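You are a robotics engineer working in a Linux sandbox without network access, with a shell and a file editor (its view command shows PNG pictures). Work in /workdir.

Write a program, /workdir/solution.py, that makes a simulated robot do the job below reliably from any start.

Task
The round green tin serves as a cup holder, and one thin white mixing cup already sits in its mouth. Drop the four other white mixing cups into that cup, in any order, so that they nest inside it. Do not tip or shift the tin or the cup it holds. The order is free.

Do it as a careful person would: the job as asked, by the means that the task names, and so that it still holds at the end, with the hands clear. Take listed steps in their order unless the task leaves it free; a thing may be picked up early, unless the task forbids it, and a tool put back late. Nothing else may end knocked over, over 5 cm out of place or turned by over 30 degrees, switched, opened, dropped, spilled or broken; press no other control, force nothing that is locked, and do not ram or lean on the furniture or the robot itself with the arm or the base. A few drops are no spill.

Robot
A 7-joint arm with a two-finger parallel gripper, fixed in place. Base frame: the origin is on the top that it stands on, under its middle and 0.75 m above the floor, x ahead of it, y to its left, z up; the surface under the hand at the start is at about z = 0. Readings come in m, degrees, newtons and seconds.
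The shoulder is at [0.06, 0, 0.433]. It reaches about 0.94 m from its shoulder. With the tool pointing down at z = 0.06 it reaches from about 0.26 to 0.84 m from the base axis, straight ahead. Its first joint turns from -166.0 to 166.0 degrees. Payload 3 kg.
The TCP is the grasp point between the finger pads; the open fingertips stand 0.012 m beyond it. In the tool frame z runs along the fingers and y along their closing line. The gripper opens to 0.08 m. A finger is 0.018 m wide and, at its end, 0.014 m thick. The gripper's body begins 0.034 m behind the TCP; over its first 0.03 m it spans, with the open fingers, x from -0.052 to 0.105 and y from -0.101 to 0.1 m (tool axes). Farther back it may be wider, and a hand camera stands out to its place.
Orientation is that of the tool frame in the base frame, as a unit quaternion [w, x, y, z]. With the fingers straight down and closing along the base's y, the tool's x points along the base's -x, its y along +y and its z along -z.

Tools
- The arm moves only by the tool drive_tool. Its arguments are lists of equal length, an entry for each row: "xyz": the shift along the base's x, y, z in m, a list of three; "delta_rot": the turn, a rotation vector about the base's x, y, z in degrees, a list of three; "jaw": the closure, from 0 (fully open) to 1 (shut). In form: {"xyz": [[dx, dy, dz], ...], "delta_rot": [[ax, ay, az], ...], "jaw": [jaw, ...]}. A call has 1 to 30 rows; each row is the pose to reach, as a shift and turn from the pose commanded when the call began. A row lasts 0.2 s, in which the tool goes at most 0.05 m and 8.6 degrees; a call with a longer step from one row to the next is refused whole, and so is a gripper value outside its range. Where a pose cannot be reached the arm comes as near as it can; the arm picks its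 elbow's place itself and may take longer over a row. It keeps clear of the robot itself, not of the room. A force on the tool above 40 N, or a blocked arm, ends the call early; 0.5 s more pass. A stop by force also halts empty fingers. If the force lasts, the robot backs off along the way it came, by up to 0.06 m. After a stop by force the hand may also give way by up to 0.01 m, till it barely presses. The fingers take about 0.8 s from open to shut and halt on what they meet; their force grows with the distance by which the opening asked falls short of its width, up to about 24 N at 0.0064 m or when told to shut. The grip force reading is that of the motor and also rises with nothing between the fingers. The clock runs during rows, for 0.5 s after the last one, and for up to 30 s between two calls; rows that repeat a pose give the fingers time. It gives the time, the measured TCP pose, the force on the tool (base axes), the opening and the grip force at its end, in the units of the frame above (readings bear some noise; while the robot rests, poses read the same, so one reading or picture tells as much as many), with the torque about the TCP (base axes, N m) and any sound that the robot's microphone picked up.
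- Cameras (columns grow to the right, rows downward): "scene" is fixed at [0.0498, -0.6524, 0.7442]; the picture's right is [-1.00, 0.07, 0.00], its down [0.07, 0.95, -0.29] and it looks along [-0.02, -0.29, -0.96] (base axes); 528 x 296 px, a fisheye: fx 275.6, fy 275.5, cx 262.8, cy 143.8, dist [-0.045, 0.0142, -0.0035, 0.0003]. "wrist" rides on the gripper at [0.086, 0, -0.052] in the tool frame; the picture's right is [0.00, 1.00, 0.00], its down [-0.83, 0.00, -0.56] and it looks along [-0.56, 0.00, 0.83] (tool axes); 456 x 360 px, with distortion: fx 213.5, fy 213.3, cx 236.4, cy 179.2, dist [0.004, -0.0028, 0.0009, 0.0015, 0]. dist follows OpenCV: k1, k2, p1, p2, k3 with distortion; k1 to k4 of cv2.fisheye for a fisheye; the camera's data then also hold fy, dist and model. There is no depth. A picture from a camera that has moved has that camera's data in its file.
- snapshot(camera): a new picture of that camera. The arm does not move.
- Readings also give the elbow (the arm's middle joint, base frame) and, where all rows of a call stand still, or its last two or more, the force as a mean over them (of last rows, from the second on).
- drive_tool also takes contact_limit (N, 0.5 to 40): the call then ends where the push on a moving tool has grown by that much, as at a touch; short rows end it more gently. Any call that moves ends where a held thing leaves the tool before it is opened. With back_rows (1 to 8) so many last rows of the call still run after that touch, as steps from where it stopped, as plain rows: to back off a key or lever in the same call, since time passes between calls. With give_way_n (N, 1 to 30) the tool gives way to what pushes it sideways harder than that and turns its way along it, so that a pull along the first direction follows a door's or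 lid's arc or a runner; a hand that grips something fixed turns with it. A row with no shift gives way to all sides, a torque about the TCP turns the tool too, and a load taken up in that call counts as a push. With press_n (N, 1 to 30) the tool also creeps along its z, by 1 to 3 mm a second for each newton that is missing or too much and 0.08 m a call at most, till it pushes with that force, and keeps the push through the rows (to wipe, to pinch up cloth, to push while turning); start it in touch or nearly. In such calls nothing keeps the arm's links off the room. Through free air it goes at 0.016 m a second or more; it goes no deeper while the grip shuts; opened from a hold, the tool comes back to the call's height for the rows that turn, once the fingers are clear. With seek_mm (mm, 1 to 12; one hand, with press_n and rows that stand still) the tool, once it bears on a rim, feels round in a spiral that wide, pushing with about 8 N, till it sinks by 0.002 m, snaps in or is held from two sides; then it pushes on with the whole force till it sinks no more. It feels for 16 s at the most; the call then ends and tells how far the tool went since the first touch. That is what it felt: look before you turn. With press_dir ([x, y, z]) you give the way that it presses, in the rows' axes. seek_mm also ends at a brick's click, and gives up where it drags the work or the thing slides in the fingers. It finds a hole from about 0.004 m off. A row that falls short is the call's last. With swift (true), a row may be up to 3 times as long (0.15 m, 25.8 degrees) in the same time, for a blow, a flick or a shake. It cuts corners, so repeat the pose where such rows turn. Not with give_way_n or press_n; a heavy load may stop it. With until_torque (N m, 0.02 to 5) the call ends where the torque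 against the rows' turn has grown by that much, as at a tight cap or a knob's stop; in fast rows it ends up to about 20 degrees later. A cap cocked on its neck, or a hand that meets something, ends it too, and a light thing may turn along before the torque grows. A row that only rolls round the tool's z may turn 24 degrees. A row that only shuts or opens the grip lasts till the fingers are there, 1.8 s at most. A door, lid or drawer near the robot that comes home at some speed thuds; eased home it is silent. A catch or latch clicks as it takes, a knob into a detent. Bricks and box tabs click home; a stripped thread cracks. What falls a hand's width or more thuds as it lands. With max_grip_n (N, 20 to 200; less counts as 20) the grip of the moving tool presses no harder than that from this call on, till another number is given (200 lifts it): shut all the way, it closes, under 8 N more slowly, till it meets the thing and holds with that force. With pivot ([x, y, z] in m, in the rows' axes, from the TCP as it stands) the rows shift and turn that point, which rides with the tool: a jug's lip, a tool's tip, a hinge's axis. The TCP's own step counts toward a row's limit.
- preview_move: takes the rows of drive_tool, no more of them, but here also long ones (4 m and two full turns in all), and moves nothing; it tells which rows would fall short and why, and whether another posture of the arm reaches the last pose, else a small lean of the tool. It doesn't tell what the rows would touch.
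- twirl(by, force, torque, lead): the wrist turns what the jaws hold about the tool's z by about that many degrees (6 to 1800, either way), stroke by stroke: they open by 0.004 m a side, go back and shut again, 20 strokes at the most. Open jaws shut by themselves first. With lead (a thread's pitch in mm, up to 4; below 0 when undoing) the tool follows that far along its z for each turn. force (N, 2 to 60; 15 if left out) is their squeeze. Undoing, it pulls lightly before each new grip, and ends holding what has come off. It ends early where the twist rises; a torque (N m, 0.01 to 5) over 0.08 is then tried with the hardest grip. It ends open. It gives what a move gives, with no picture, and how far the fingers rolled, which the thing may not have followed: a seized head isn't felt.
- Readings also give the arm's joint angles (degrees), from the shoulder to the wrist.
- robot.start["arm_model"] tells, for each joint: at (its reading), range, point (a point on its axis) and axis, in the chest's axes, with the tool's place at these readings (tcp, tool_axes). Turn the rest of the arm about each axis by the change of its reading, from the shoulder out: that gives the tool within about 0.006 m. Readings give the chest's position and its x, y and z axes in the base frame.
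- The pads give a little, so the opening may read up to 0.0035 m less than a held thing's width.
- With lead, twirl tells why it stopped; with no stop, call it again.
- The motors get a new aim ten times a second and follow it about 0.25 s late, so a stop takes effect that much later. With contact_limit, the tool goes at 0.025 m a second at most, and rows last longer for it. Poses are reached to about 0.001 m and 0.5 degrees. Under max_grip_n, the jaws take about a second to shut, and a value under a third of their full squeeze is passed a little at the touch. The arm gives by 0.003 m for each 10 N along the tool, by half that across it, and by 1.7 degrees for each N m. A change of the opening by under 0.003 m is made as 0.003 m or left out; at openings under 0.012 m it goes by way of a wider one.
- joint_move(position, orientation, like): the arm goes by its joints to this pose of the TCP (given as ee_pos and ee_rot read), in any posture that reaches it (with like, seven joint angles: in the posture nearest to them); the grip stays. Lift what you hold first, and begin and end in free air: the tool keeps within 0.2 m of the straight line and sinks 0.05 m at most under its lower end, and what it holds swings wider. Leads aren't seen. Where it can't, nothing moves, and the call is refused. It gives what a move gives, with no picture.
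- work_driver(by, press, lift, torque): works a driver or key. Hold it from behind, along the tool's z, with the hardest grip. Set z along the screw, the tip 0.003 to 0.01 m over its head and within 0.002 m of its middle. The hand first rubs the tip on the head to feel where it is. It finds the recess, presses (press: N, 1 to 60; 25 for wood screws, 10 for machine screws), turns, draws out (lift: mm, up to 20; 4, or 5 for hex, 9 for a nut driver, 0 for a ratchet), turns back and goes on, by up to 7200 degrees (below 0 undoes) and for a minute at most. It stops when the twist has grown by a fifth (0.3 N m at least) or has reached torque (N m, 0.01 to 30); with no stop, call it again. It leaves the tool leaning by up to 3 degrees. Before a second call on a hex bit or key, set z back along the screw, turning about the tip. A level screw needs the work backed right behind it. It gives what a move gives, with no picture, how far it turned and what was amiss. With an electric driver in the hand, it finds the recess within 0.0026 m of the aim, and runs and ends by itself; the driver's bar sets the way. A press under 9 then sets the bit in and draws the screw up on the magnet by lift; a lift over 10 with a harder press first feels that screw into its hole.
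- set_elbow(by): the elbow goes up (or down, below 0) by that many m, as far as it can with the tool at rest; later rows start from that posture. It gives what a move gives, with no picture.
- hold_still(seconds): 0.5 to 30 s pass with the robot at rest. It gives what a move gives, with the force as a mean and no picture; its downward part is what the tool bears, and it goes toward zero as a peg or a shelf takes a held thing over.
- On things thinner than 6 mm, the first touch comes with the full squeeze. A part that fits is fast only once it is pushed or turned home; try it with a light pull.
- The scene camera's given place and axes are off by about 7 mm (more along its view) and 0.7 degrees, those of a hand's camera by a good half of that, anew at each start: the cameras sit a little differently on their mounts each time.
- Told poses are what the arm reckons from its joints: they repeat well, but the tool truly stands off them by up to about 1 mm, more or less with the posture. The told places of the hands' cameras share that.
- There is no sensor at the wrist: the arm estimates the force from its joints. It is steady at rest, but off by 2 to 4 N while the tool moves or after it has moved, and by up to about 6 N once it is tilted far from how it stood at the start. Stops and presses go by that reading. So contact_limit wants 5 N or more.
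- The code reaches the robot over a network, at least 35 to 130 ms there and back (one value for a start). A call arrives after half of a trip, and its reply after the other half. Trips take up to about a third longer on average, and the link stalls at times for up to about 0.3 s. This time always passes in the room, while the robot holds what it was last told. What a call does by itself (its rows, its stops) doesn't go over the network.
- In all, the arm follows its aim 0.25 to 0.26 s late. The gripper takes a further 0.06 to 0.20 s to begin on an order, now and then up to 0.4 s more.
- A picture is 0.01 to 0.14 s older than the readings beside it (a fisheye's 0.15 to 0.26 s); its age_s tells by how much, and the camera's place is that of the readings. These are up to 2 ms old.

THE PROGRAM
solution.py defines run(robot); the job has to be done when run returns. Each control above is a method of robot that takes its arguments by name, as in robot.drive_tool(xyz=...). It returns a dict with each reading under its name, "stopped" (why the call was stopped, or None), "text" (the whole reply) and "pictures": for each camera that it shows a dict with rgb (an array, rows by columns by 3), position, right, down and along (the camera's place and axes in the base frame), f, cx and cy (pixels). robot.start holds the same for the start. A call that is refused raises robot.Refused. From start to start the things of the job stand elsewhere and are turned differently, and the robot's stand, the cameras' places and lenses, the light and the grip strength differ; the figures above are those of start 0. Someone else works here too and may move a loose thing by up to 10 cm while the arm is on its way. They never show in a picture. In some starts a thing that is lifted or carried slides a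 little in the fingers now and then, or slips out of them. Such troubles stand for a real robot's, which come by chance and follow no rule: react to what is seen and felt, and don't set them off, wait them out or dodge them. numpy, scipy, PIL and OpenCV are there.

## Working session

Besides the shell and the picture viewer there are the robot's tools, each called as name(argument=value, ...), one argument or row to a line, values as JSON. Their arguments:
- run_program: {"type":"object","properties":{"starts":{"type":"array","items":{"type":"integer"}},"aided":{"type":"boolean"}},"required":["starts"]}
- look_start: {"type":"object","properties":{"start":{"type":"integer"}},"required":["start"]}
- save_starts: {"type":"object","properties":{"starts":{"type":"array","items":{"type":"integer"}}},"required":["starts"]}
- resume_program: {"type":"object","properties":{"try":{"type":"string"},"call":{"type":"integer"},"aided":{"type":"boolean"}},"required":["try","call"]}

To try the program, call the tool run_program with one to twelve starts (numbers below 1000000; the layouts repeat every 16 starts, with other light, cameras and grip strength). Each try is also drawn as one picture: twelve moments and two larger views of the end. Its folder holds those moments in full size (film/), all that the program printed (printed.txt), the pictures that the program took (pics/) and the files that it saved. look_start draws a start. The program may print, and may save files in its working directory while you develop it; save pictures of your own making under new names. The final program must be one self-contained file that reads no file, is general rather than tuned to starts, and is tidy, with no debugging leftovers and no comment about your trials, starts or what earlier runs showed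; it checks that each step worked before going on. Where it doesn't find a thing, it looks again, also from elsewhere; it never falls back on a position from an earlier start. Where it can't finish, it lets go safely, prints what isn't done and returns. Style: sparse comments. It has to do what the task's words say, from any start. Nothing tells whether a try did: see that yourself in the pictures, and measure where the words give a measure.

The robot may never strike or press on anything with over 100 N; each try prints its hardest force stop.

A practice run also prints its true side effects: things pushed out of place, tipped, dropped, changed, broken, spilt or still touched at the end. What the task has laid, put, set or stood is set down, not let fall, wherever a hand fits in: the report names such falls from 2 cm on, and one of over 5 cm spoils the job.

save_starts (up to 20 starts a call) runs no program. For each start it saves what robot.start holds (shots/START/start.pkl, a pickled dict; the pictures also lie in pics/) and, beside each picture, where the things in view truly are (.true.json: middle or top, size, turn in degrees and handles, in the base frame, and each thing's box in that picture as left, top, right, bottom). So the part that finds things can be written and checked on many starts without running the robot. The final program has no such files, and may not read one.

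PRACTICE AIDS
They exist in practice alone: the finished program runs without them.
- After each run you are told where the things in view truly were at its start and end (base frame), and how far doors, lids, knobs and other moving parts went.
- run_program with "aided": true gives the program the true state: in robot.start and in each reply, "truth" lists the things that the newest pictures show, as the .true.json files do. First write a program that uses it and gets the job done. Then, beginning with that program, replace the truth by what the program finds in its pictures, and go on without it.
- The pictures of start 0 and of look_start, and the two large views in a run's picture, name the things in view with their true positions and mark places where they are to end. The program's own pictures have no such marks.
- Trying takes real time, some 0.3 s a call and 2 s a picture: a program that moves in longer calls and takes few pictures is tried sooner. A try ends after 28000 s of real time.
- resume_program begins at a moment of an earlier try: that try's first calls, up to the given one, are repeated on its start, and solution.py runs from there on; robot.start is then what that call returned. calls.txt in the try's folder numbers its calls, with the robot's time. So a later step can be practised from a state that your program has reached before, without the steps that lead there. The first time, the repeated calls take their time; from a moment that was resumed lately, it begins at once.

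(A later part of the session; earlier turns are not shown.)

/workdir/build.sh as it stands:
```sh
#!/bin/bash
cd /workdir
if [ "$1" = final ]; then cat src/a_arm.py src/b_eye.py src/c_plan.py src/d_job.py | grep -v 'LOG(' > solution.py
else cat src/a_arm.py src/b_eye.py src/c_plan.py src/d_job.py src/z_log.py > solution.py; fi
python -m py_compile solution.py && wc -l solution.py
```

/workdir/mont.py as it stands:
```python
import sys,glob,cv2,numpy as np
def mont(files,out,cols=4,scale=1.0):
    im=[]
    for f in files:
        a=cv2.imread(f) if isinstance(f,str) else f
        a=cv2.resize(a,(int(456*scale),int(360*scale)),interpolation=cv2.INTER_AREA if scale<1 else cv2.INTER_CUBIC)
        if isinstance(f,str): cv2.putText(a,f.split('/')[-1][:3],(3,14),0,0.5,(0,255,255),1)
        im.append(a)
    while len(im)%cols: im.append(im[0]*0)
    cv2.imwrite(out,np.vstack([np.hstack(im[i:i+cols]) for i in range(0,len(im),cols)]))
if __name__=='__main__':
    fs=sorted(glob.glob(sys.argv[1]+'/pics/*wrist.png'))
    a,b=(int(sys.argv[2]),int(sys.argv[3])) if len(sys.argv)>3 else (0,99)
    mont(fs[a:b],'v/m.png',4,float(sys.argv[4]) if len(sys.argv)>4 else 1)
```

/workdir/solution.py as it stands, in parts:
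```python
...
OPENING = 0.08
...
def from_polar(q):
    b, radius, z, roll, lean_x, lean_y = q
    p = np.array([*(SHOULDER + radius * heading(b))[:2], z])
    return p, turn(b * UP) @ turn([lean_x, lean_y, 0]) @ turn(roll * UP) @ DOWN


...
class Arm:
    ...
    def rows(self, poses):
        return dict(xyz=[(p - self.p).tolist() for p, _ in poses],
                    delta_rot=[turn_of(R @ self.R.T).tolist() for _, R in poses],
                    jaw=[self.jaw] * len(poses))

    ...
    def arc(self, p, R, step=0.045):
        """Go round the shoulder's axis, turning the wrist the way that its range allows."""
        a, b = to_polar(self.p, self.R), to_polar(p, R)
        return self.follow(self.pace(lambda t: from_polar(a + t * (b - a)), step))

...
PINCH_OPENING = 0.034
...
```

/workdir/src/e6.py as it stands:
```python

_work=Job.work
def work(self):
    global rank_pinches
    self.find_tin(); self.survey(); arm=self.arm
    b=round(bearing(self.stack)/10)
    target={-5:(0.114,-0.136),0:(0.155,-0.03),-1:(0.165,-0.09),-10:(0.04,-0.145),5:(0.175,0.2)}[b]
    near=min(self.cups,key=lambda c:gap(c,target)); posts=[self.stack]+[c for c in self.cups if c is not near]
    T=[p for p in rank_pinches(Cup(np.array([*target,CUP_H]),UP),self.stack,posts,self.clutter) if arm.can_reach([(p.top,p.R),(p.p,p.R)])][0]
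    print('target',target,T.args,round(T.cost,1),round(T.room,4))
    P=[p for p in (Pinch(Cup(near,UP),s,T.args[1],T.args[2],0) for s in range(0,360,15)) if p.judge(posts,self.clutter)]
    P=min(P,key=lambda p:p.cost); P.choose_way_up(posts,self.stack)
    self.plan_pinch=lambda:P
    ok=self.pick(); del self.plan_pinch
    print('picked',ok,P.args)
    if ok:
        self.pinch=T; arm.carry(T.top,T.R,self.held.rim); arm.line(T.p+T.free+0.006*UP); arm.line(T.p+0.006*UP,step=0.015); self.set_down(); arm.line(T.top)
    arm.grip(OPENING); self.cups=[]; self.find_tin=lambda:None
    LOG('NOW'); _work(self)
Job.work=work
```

```bash
cd /workdir && sed -i 's/target={.*}\[b\]/target=(0.114,-0.136) if b==-5 else (0.04,-0.142) if b<-7 else (0.175,0.0) if self.stack[1]>0 else (0.16,-0.1); arm.jaw=1-PINCH_OPENING\/OPENING/; s/T=\[p for p in rank_pinches(\(.*\))\]\[0\]/T=next(p for p in rank_pinches(\1))/' src/e6.py && sed -n 7,9p src/e6.py && ./build.sh && cat src/e6.py >> solution.py && python -m py_compile solution.py
```

```text
    target=(0.114,-0.136) if b==-5 else (0.04,-0.142) if b<-7 else (0.175,0.0) if self.stack[1]>0 else (0.16,-0.1); arm.jaw=1-PINCH_OPENING/OPENING
    near=min(self.cups,key=lambda c:gap(c,target)); posts=[self.stack]+[c for c in self.cups if c is not near]
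    T=next(p for p in rank_pinches(Cup(np.array([*target,CUP_H]),UP),self.stack,posts,self.clutter) if arm.can_reach([(p.top,p.R),(p.p,p.R)]))
996 solution.py
```

run_program(
  starts=[29,33,39,32],
  aided=true,
)

```text
start 29: the program crashed; ended at 48 s after 48 calls; force stops 0; side effects: none; picture: runs/023_start29/film.png
truly, at the start (base frame, m): mixing cup middle [0.328, -0.419, 0.023], turned -161.0 degrees; cup top [0.297, -0.269, 0.1], turned -45.0 degrees; mixing cup middle [0.112, -0.201, 0.023], turned 148.0 degrees; mixing cup middle [0.457, -0.377, 0.023], turned -150.0 degrees; mixing cup middle [0.695, -0.532, 0.023], turned 1.0 degrees; mixing cup middle [0.297, -0.269, 0.117], turned -45.0 degrees; tea tin middle [0.297, -0.269, 0.06], turned -45.0 degrees
truly, at the end (base frame, m): mixing cup middle [0.328, -0.419, 0.023], turned -161.0 degrees; cup top [0.297, -0.269, 0.1], turned -45.0 degrees; mixing cup middle [0.112, -0.201, 0.023], turned 148.0 degrees; mixing cup middle [0.457, -0.377, 0.023], turned -150.0 degrees; mixing cup middle [0.695, -0.532, 0.023], turned 1.0 degrees; tweezers leg middle [0.632, -0.373, 0.004], turned to -0.0 degrees (shut 0.0, open 6.0); tweezers middle [0.643, -0.375, 0.005], turned -41.0 degrees; mixing cup middle [0.297, -0.269, 0.117], turned -45.0 degrees; charging tile middle [0.692, -0.348, 0.003], turned -45.0 degrees; charger mode switch middle [0.723, -0.31, 0.039], turned to -22.0 degrees (shut -22.0, open 22.0); tea tin middle [0.297, -0.269, 0.06], turned -45.0 degrees; servo tester dial middle [0.796, -0.433, 0.036], turned to 0.0 degrees (shut 0.0, open 140.0); charger start button middle [0.75, -0.33, 0.027], slid to -0.0 (shut 0.0, open 0.002); servo tester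 switch middle [0.817, -0.466, 0.039], turned to -22.0 degrees (shut -22.0, open 22.0); servo plug middle [0.794, -0.6, 0.005], turned -10.0 degrees; servo tester middle [0.817, -0.435, 0.026], turned -45.0 degrees
truly, parts that move: fume fan switch turns from -22 (shut) to 22 (open) degrees: -22 at the start, -22 to -22 on the way, -22 at the end; fume fan rotor turns from 0 (shut) to 360 (open) degrees: -0 at the start, -0 to -0 on the way, -0 at the end; ultrasonic bath start button slides from 0 (shut) to 2 (open) mm: -0 at the start, -0 to -0 on the way, -0 at the end; tweezers leg turns from 0 (shut) to 6 (open) degrees: -0 at the start, -0 to -0 on the way, -0 at the end; charger mode switch turns from -22 (shut) to 22 (open) degrees: -22 at the start, -22 to -22 on the way, -22 at the end; charger start button slides from 0 (shut) to 2 (open) mm: -0 at the start, -0 to -0 on the way, -0 at the end; servo tester dial turns from 0 (shut) to 140 (open) degrees: 0 at the start, 0 to 0 on the way, 0 at the end; servo tester switch turns from -22 (shut) to 22 (open) degrees: -22 at the start, -22 to -22 on the way, -22 at the end
Traceback (most recent call last):
  File "solution.py", line 975, in run
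    job.work()
    ~~~~~~~~^^
  File "solution.py", line 1005, in work
    T=next(p for p in rank_pinches(Cup(np.array([*target,CUP_H]),UP),self.stack,posts,self.clutter) if arm.can_reach([(p.top,p.R),(p.p,p.R)]))
StopIteration

start 33: the program ran to its end; ended at 285 s after 150 calls; force stops 0; side effects: none; picture: runs/023_start33/film.png
truly, at the start (base frame, m): mixing cup middle [0.578, -0.043, 0.023], turned 114.0 degrees; cup top [0.45, 0.02, 0.1], turned 0.0 degrees; mixing cup middle [0.242, -0.052, 0.023], turned -153.0 degrees; mixing cup middle [0.694, 0.112, 0.023], turned -38.0 degrees; mixing cup middle [0.868, 0.041, 0.023], turned -177.0 degrees; mixing cup middle [0.45, 0.02, 0.117], turned 0.0 degrees; spray can middle [0.52, 0.56, 0.661], turned 0.0 degrees; spray can middle [0.6, 0.56, 0.661], turned 20.0 degrees; fume fan rotor middle [0.37, 0.329, 0.07], turned to -0.0 degrees (shut 0.0, open 360.0); soldering station switch middle [0.548, 0.427, 0.077], turned to -22.0 degrees (shut -22.0, open 22.0); soldering heat dial middle [0.502, 0.434, 0.075], turned to 0.0 degrees (shut 0.0, open 140.0); soldering iron middle [0.615, 0.266, 0.033], turned 0.0 degrees; fume fan middle [0.37, 0.33, 0.065], turned 20.0 degrees; circuit board jig middle [0.5, 0.215, 0.007], turned 0.0 degrees; tea tin middle [0.45, 0.02, 0.06], turned 0.0 degrees; solder reel middle [0.483, 0.31, 0.013], turned 0.0 degrees
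truly, at the end (base frame, m): mixing cup middle [0.45, 0.02, 0.126], turned 105.0 degrees; cup top [0.45, 0.02, 0.1], turned 0.0 degrees; mixing cup middle [0.168, 0.004, 0.023], turned -108.0 degrees; mixing cup middle [0.449, 0.02, 0.131], turned -75.0 degrees; mixing cup middle [0.868, 0.041, 0.023], turned -177.0 degrees; mixing cup middle [0.45, 0.02, 0.118], turned 0.0 degrees; tea tin middle [0.45, 0.02, 0.06], turned 0.0 degrees; small gear middle [0.36, 0.195, 0.008], turned 0.0 degrees; large gear middle [0.3, 0.2, 0.008], turned 0.0 degrees
truly, parts that move: fume fan rotor turns from 0 (shut) to 360 (open) degrees: -0 at the start, -0 to -0 on the way, -0 at the end; soldering station switch turns from -22 (shut) to 22 (open) degrees: -22 at the start, -22 to -22 on the way, -22 at the end; soldering heat dial turns from 0 (shut) to 140 (open) degrees: 0 at the start, 0 to 0 on the way, 0 at the end; fume fan switch turns from -22 (shut) to 22 (open) degrees: -22 at the start, -22 to -22 on the way, -22 at the end; ultrasonic bath start button slides from 0 (shut) to 2 (open) mm: -0 at the start, -0 to -0 on the way, -0 at the end; tweezers leg turns from 0 (shut) to 6 (open) degrees: -0 at the start, -0 to -0 on the way, -0 at the end; charger mode switch turns from -22 (shut) to 22 (open) degrees: -22 at the start, -22 to -22 on the way, -22 at the end; charger start button slides from 0 (shut) to 2 (open) mm: -0 at the start, -0 to -0 on the way, -0 at the end
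target (0.175, 0.0) (285, -1, 50, 0) 10.8 0.0118
picked True (255, -1, 50, 0)
Not done: 2 of the 4 cups are not nested; the cup could not be lined up with the stack.

start 39: the program ran to its end; ended at 264 s after 164 calls; force stops 1, the hardest at 42 N; side effects: none; picture: runs/023_start39/film.png
truly, at the start (base frame, m): mixing cup middle [0.306, 0.029, 0.023], turned 1.0 degrees; cup top [0.45, -0.02, 0.1], turned 180.0 degrees; mixing cup middle [0.813, -0.009, 0.023], turned 53.0 degrees; mixing cup middle [0.348, -0.086, 0.023], turned -177.0 degrees; mixing cup middle [0.192, -0.112, 0.023], turned -172.0 degrees; mixing cup middle [0.45, -0.02, 0.117], turned 180.0 degrees; tea tin middle [0.45, -0.02, 0.06], turned 180.0 degrees
truly, at the end (base frame, m): mixing cup middle [0.45, -0.02, 0.129], turned 36.0 degrees; cup top [0.45, -0.02, 0.1], turned 180.0 degrees; mixing cup middle [0.451, -0.021, 0.14], turned 7.0 degrees; mixing cup middle [0.45, -0.02, 0.123], turned 153.0 degrees; mixing cup middle [0.45, -0.021, 0.134], turned 67.0 degrees; mixing cup middle [0.45, -0.02, 0.118], turned 180.0 degrees; tea tin middle [0.45, -0.02, 0.06], turned 180.0 degrees; fume fan switch middle [0.528, -0.325, 0.143], turned to -22.0 degrees (shut -22.0, open 22.0); circuit board jig middle [0.4, -0.215, 0.007], turned 180.0 degrees; small gear middle [0.54, -0.195, 0.008], turned 180.0 degrees; fume fan rotor middle [0.529, -0.329, 0.07], turned to -0.0 degrees (shut 0.0, open 360.0); soldering iron middle [0.278, -0.268, 0.033], turned -173.0 degrees; solder reel middle [0.417, -0.31, 0.013], turned 180.0 degrees; large gear middle [0.6, -0.2, 0.008], turned 180.0 degrees; fume fan middle [0.53, -0.33, 0.065], turned -160.0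 degrees; soldering iron rest middle [0.281, -0.286, 0.021], turned 4.0 degrees
truly, parts that move: fume fan switch turns from -22 (shut) to 22 (open) degrees: -22 at the start, -22 to -22 on the way, -22 at the end; fume fan rotor turns from 0 (shut) to 360 (open) degrees: -0 at the start, -0 to -0 on the way, -0 at the end; ultrasonic bath start button slides from 0 (shut) to 2 (open) mm: -0 at the start, -0 to -0 on the way, -0 at the end; tweezers leg turns from 0 (shut) to 6 (open) degrees: -0 at the start, -0 to -0 on the way, -0 at the end; servo tester dial turns from 0 (shut) to 140 (open) degrees: 0 at the start, 0 to 0 on the way, 0 at the end
target (0.16, -0.1) (330, -1, -20, 21) 14.4 0.0065
picked True (45, -1, -20, 0)
Done: all four cups are nested in the tin's cup.

start 32: the program ran to its end; ended at 303 s after 168 calls; force stops 0; side effects: none; picture: runs/023_start32/film.png
truly, at the start (base frame, m): mixing cup middle [0.125, -0.485, 0.023], turned -83.0 degrees; cup top [0.02, -0.45, 0.1], turned -90.0 degrees; mixing cup middle [0.042, -0.214, 0.023], turned -168.0 degrees; mixing cup middle [0.07, -0.644, 0.023], turned 56.0 degrees; mixing cup middle [0.086, -0.798, 0.023], turned -86.0 degrees; mixing cup middle [0.02, -0.45, 0.117], turned -90.0 degrees; tea tin middle [0.02, -0.45, 0.06], turned -90.0 degrees; fume fan switch middle [0.325, -0.372, 0.143], turned to -22.0 degrees (shut -22.0, open 22.0); circuit board jig middle [0.215, -0.5, 0.007], turned -90.0 degrees; small gear middle [0.195, -0.36, 0.008], turned -90.0 degrees; large gear middle [0.2, -0.3, 0.008], turned -90.0 degrees; fume fan rotor middle [0.329, -0.371, 0.07], turned to -0.0 degrees (shut 0.0, open 360.0); soldering iron middle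 [0.266, -0.615, 0.033], turned -90.0 degrees
truly, at the end (base frame, m): mixing cup middle [0.02, -0.45, 0.126], turned -138.0 degrees; mixing cup middle [0.02, -0.45, 0.14], turned 144.0 degrees; mixing cup middle [0.02, -0.45, 0.131], turned 41.0 degrees; mixing cup middle [0.02, -0.45, 0.148], turned -167.0 degrees; mixing cup middle [0.02, -0.45, 0.118], turned -90.0 degrees; tea tin middle [0.02, -0.45, 0.06], turned -90.0 degrees; small gear middle [0.195, -0.36, 0.008], turned -90.0 degrees; large gear middle [0.2, -0.3, 0.008], turned -90.0 degrees; sponge middle [0.185, -0.2, 0.016]; ultrasonic bath start button middle [0.257, -0.202, 0.047], slid to -0.0 (shut 0.0, open 0.002); fume fan rotor middle [0.329, -0.371, 0.07], turned to -0.0 degrees (shut 0.0, open 360.0); ultrasonic bath lid middle [0.33, -0.14, 0.146], turned -90.0 degrees; circuit board jig middle [0.215, -0.5, 0.007], turned -90.0 degrees
truly, parts that move: fume fan switch turns from -22 (shut) to 22 (open) degrees: -22 at the start, -22 to -22 on the way, -22 at the end; fume fan rotor turns from 0 (shut) to 360 (open) degrees: -0 at the start, -0 to -0 on the way, -0 at the end; ultrasonic bath start button slides from 0 (shut) to 2 (open) mm: -0 at the start, -0 to -0 on the way, -0 at the end; tweezers leg turns from 0 (shut) to 6 (open) degrees: -0 at the start, -0 to -0 on the way, -0 at the end; charger mode switch turns from -22 (shut) to 22 (open) degrees: -22 at the start, -22 to -22 on the way, -22 at the end; charger start button slides from 0 (shut) to 2 (open) mm: -0 at the start, -0 to -0 on the way, -0 at the end; soldering heat dial turns from 0 (shut) to 140 (open) degrees: 0 at the start, 0 to 0 on the way, 0 at the end; servo tester dial turns from 0 (shut) to 140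 (open) degrees: 0 at the start, 0 to 0 on the way, 0 at the end
target (0.04, -0.142) (270, -1, 0, 14) 7.5 0.0127
picked True (225, -1, 0, 0)
SLID 0.21 [ 0.002  0.    -0.004] sight
RETRY 241.7
Done: all four cups are nested in the tin's cup.
```

```bash
cd /workdir && grep '^preview' runs/023_start29/log.txt | cut -c26-260 | head -4; echo; grep -B9 -A5 'stopped' runs/023_start39/log.txt | grep -v '^preview' | cut -c1-300; grep -n NOW runs/023_start39/log.txt; echo; awk '/^pinch \[0.1/{f=1} f' runs/023_start33/log.txt | grep -v '^PIC'| cut -c1-200 | head -24
```

```text
 row 3 (row 3: the arm would meet the robot's body; short by 0.038 m and 0.0 degrees; no clear posture reaches the last pose from here; it does with the tool turned by [30.0, 0.0, 0.0] degrees about the base axes)
 row 3 (row 3: the arm would meet the robot's body; short by 0.029 m and 0.0 degrees; no clear posture reaches the last pose from here; it does with the tool turned by [15.0, 0.0, 0.0] degrees about the base axes)
 row 3 (row 3: the arm would meet the robot's body; short by 0.035 m and 0.0 degrees; no clear posture reaches the last pose from here; it does with the tool turned by [25.0, 11.0, 12.0] degrees about the base axes)
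 row 3 (row 3: the arm would meet the robot's body; short by 0.035 m and 0.0 degrees; no clear posture reaches the last pose from here; it does with the tool turned by [16.0, 22.0, 12.0] degrees about the base axes)

drive [ 0.2314 -0.0859  0.0782] [159.  -7.  24.] err [-0.4  0.3  0.2] 0.2 F [-1.2, 0.4, 2.9] w 0.0339  [ -16   22   -8  170  -12   12 -144] 57.2
drive [ 0.2193 -0.0837  0.051 ] [160.  -7.  24.] err [-0.3  0.3  0.3] 0.2 F [-1.0, 0.1, 1.5] w 0.0339  [ -16   30   -9  169  -13    6 -144] 59.3
drive [ 0.2193 -0.0837  0.051 ] [160.  -7.  24.] err [-0.3  0.3  0.3] 0.2 F [-0.9, 0.0, 1.4] w 0.0003  [ -16   30   -9  169  -12    6 -144] 60.5
drive [ 0.2349 -0.0839  0.0634] [158.  -6.  24.] err [0.3 0.1 0.7] 0.2 F [-1.5, -0.4, 1.1] w 0.0003  [ -16   26   -7  168  -12   10 -143] 61.7
PIC 9 pick [([0.306, 0.029, 0.023], 0), ([0.813, -0.009, 0.023], 0), ([0.348, -0.086, 0.023], 0), ([0.204, -0.111, 0.037], 3), ([0.45, -0.02, 0.117], 0)]
held 0.8047 [array([0.0019, 0.0388, 0.0139]), array([-0.3484,  0.1957, -0.9167])]
drive [ 0.2931 -0.0819  0.2452] [152.  -4.  24.] err [0.1 0.6 0.2] 0.2 F [-1.4, 0.2, 1.2] w 0.0003  [ -14  -17   -4  166   -5   55 -146] 65.0
drive [ 0.2652 -0.1197  0.2453] [84. 21. 34.] err [0.4 0.4 0.3] 0.5 F [1.0, -0.1, 0.7] w 0.0003  [ -26   -8  -14  160   13   67 -103] 68.6
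drive [ 0.2348 -0.1196  0.059 ] [88. 19. 35.] err [-0.   0.5  0.3] 0.1 F [-0.3, -1.0, 0.8] w 0.0003  [ -30   31   -7  155   33   37 -125] 70.9
drive [ 0.2128 -0.1251  0.0569] [92. 16. 35.] err [18.  -5.   0.2] 1.9 F [4.5, 0.3, 0.4] w 0.0003 stopped in row 5: the force on the tool passed its limit at 42 N (the readings are from after the stop); the commanded pose is now the measured one [ -32   31   -8  157   34   34 -128] 72.9
drive [ 0.2133 -0.124   0.0568] [92. 16. 36.] err [18.5 -3.9  4.1] 1.0 F [2.5, -1.1, -0.8] w 0.0003 stopped in row 2: the force on the tool changed by as much as was asked; the commanded pose now lies on the row's line, as far along as the tool got [ -32   31   -8  157   34   34 -128] 74.0
drive [ 0.2127 -0.1233  0.0569] [92. 16. 36.] err [-0.6  0.7  0.1] 0.5 F [-0.5, -1.4, 0.4] w 0.0343  [ -32   31   -8  157   33   34 -128] 75.3
drive [ 0.2213 -0.1409  0.0795] [95. 14. 37.] err [-1.   0.2 -0.3] 0.5 F [0.9, -0.4, 0.1] w 0.0343  [ -30   26  -12  157   28   39 -125] 76.5
drive [ 0.2643 -0.1202  0.245 ] [84. 21. 33.] err [-0.5 -0.1  0. ] 0.4 F [-0.1, -1.4, 0.5] w 0.0343  [ -25  -10  -16  161   13   66 -103] 78.5
drive [ 0.2642 -0.1203  0.2449] [84. 21. 33.] err [-0.6 -0.2 -0.1] 0.7 F [0.0, -1.2, 0.4] w 0.0798  [ -25   -9  -16  161   13   66 -103] 79.8
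NOW
65:NOW

pinch [0.1787 0.0027 0.046 ] (300, -1, 35, 7) 9.9379 0.0101 [ 0.2539 -0.0323  0.245 ]
drive [ 0.2542 -0.032   0.2453] [46. -8. 39.] err [0.3 0.3 0.3] 0.2 F [0.0, 0.0, -1.8] w 0.0337  [ -1 -14  -5 165  -6  68 -37] 165.8
drive [ 0.2331 -0.0315  0.1431] [47. -9. 39.] err [0.5 0.3 0.6] 0.2 F [0.0, 0.1, -0.1] w 0.0337  [ -1   8  -5 167  -7  45 -36] 167.4
confirm 0.5722 [0.1757 0.0009 0.047 ] []
drive [ 0.2155 -0.0325  0.074 ] [ 49. -10.  39.] err [ 0.3  0.8 -0.2] 0.1 F [0.9, -0.8, -0.2] w 0.0337  [  0  26  -6 164  -6  30 -37] 168.9
confirm 0.5959 [0.1754 0.0007 0.0464] []
drive [ 0.2155 -0.0326  0.074 ] [ 49. -10.  39.] err [ 0.5  0.9 -0.2] 0.2 F [0.9, -0.8, 0.0] w 0.0337  [  0  26  -6 165  -6  30 -37] 170.4
drive [ 0.1962 -0.0337  0.0512] [ 51. -11.  39.] err [ 0.6  0.6 -0.1] 0.2 F [0.5, -0.8, -2.3] w 0.0337  [  0  32  -6 165  -6  23 -37] 172.3
drive [ 0.1962 -0.0337  0.0512] [ 51. -11.  39.] err [ 0.6  0.6 -0.1] 0.2 F [0.4, -0.8, -2.4] w 0.0017  [  0  32  -6 165  -6  23 -37] 173.9
drive [ 0.2212 -0.0345  0.0535] [ 49. -10.  39.] err [ 0.6 -0.2  0.2] 0.2 F [0.1, 0.7, -0.2] w 0.0017  [  0  31  -5 162  -6  27 -37] 175.0
held 0.6833 [array([-0.0048,  0.039 ,  0.0123]), array([ 0.5661,  0.1813, -0.8042])]
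drive [ 0.2535 -0.032   0.2453] [46. -8. 40.] err [-0.4  0.3  0.3] 0.1 F [-0.1, -0.1, -2.2] w 0.0017  [  1 -13  -6 165  -7  68 -37] 178.0
drive [ 0.4538 -0.0191  0.2544] [ 6.  8. 36.] err [ 0.6  0.1 -0.6] 0.2 F [-0.2, 0.1, -1.7] w 0.0017  [  0  12  -6 131   7  74 -13] 180.6
held 0.5132 [array([-0.0053,  0.039 ,  0.0114]), array([ 0.5562,  0.1737, -0.8127])]
sight 0.6659 [-0.0022 -0.0004  0.0001]
drive [ 0.4509 -0.019   0.2113] [ 6.  7. 35.] err [-0.2  0.2  0.1] 0.1 F [0.3, 0.8, 0.1] w 0.0017  [  0  16  -6 132   7  67 -14] 184.3
held 0.5293 [array([-0.0043,  0.0393,  0.0126]), array([ 0.5675,  0.1764, -0.8043])]
sight 0.0 [-0.0018  0.      0.    ]
drive [ 0.4513 -0.0192  0.2452] [ 6.  7. 35.] err [0.2 0.  0.2] 0.1 F [0.5, -0.9, -2.3] w 0.0017  [  0  12  -6 132   7  72 -13] 188.3
held 0.5407 [array([-0.0044,  0.0393,  0.013 ]), array([ 0.5735,  0.1786, -0.7995])]
drive [0.442  0.0193 0.2441] [10.  0. -0.] err [ 0.8 -0.1  0.2] 0.2 F [-0.2, 1.6, 1.3] w 0.0017  [  4  -6  -2 160   0  27 -10] 193.2
drive [ 0.4656 -0.0124  0.2855] [115.   0.  -0.] err [0.8 0.3 0.1] 0.1 F [1.4, 0.1, -0.7] w 0.0007  [  12  -10  -14  154   -4   35 -112] 197.5
measure (0.6332819701132768, array([0.4505, 0.0206, 0.1541]), array([ 0.0039, -0.0077,  1.    ]))
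drive [ 0.4551 -0.0204  0.2547] [ 6.  7. 36.] err [ 0.8  0.  -0.3] 0.2 F [-1.2, 0.6, -0.7] w 0.0007  [ 10  12 -16 130   8  75 -14] 202.7
```

```bash
cd /workdir && cat > src/e7.py <<'EOF'

import re
def run(robot):
    arm=Arm(robot); arm.jaw=1-PINCH_OPENING/OPENING; arm.arc(*from_polar([-45,0.36,0.28,0,0,15]))
    for z,roll,lean in((0.048,90,36),(0.048,90,28),(0.048,73,28),(0.085,73,28),(0.048,0,45),(0.048,135,36)):
        row=[]
        for b in (-105,-90,-75,-60,-45,-30,-15,0):
            P=lambda r,z,f=1:from_polar([-45+(b+45)*f,r,z,roll*f,0,lean*f])
            poses=[P(0.36,0.28,0.5),P(0.36,0.25),P(0.36,z),P(0.05,z)]
            t=robot.preview_move(**arm.rows(poses))['text']; m=re.search(r'row (\d): (.*?); short by ([\d.]+) m',t)
            row.append('ok' if not m else f"{0.05+float(m[3]):.3f}{'' if 'body' in m[2] else '*'}" if m[1]=='4' else 'row'+m[1])
        print(z,roll,lean,*row)
    arm.arc(*from_polar([-60,0.30,0.25,150,0,0])); robot.snapshot(camera='wrist')
    arm.arc(*from_polar([-70,0.28,0.2,0,0,40])); robot.snapshot(camera='wrist')
    arm.arc(*from_polar([-70,0.33,0.12,170,0,20])); robot.snapshot(camera='wrist')
EOF
./build.sh && cat src/e7.py >> solution.py
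```

```text
996 solution.py
```

run_program(
  starts=[29],
  aided=true,
)

```text
start 29: the program ran to its end; ended at 25 s after 58 calls; force stops 0; side effects: none; picture: runs/024_start29/film.png
truly, at the start (base frame, m): mixing cup middle [0.328, -0.419, 0.023], turned -161.0 degrees; cup top [0.297, -0.269, 0.1], turned -45.0 degrees; mixing cup middle [0.112, -0.201, 0.023], turned 148.0 degrees; mixing cup middle [0.457, -0.377, 0.023], turned -150.0 degrees; mixing cup middle [0.695, -0.532, 0.023], turned 1.0 degrees; mixing cup middle [0.297, -0.269, 0.117], turned -45.0 degrees; tea tin middle [0.297, -0.269, 0.06], turned -45.0 degrees
truly, at the end (base frame, m): mixing cup middle [0.328, -0.419, 0.023], turned -161.0 degrees; cup top [0.297, -0.269, 0.1], turned -45.0 degrees; mixing cup middle [0.112, -0.201, 0.023], turned 148.0 degrees; mixing cup middle [0.457, -0.377, 0.023], turned -150.0 degrees; mixing cup middle [0.695, -0.532, 0.023], turned 1.0 degrees; mixing cup middle [0.297, -0.269, 0.117], turned -45.0 degrees; tea tin middle [0.297, -0.269, 0.06], turned -45.0 degrees; small gear middle [0.357, -0.081, 0.008], turned -45.0 degrees; large gear middle [0.318, -0.035, 0.008], turned -45.0 degrees; circuit board jig middle [0.47, -0.166, 0.007], turned -45.0 degrees; sponge middle [0.237, 0.025, 0.016]; ultrasonic bath start button middle [0.289, 0.074, 0.047], slid to -0.0 (shut 0.0, open 0.002); fume fan switch middle [0.457, 0.003, 0.143], turned to -22.0 degrees (shut -22.0, open 22.0); solder reel middle [0.525, -0.087, 0.013], turned -45.0 degrees; fume fan rotor middle [0.459, 0.006, 0.07], turned to -0.0 degrees (shut 0.0, open 360.0); top tool chest drawer middle [0.119, -0.023, -0.201], slid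 to 0.0 (shut 0.0, open 0.375)
truly, parts that move: fume fan switch turns from -22 (shut) to 22 (open) degrees: -22 at the start, -22 to -22 on the way, -22 at the end; fume fan rotor turns from 0 (shut) to 360 (open) degrees: -0 at the start, -0 to -0 on the way, -0 at the end; ultrasonic bath start button slides from 0 (shut) to 2 (open) mm: -0 at the start, -0 to -0 on the way, -0 at the end; top tool chest drawer slides from 0 (shut) to 375 (open) mm: 0 at the start, 0 to 0 on the way, 0 at the end
0.048 90 36 0.162 0.155 0.162 0.180 0.158 0.151 0.154 0.155
0.048 90 28 0.169 0.161 0.169 0.186 0.168 0.161 0.162 0.165
0.048 73 28 0.165 0.161 0.173 0.186 0.157 0.159 0.161 0.163
0.085 73 28 0.170 0.166 0.172 0.190 0.163 0.166 0.168 0.169
0.048 0 45 0.147 0.126 0.141 0.143 0.148 0.130 0.132 0.134
0.048 135 36 0.169 0.152 0.152 0.163 0.170 0.157 0.125 0.110
```

```bash
cd /workdir && python mont.py $(ls -d runs/*_start29 | tail -1) 0 4 1
```

```text
(no output)
```

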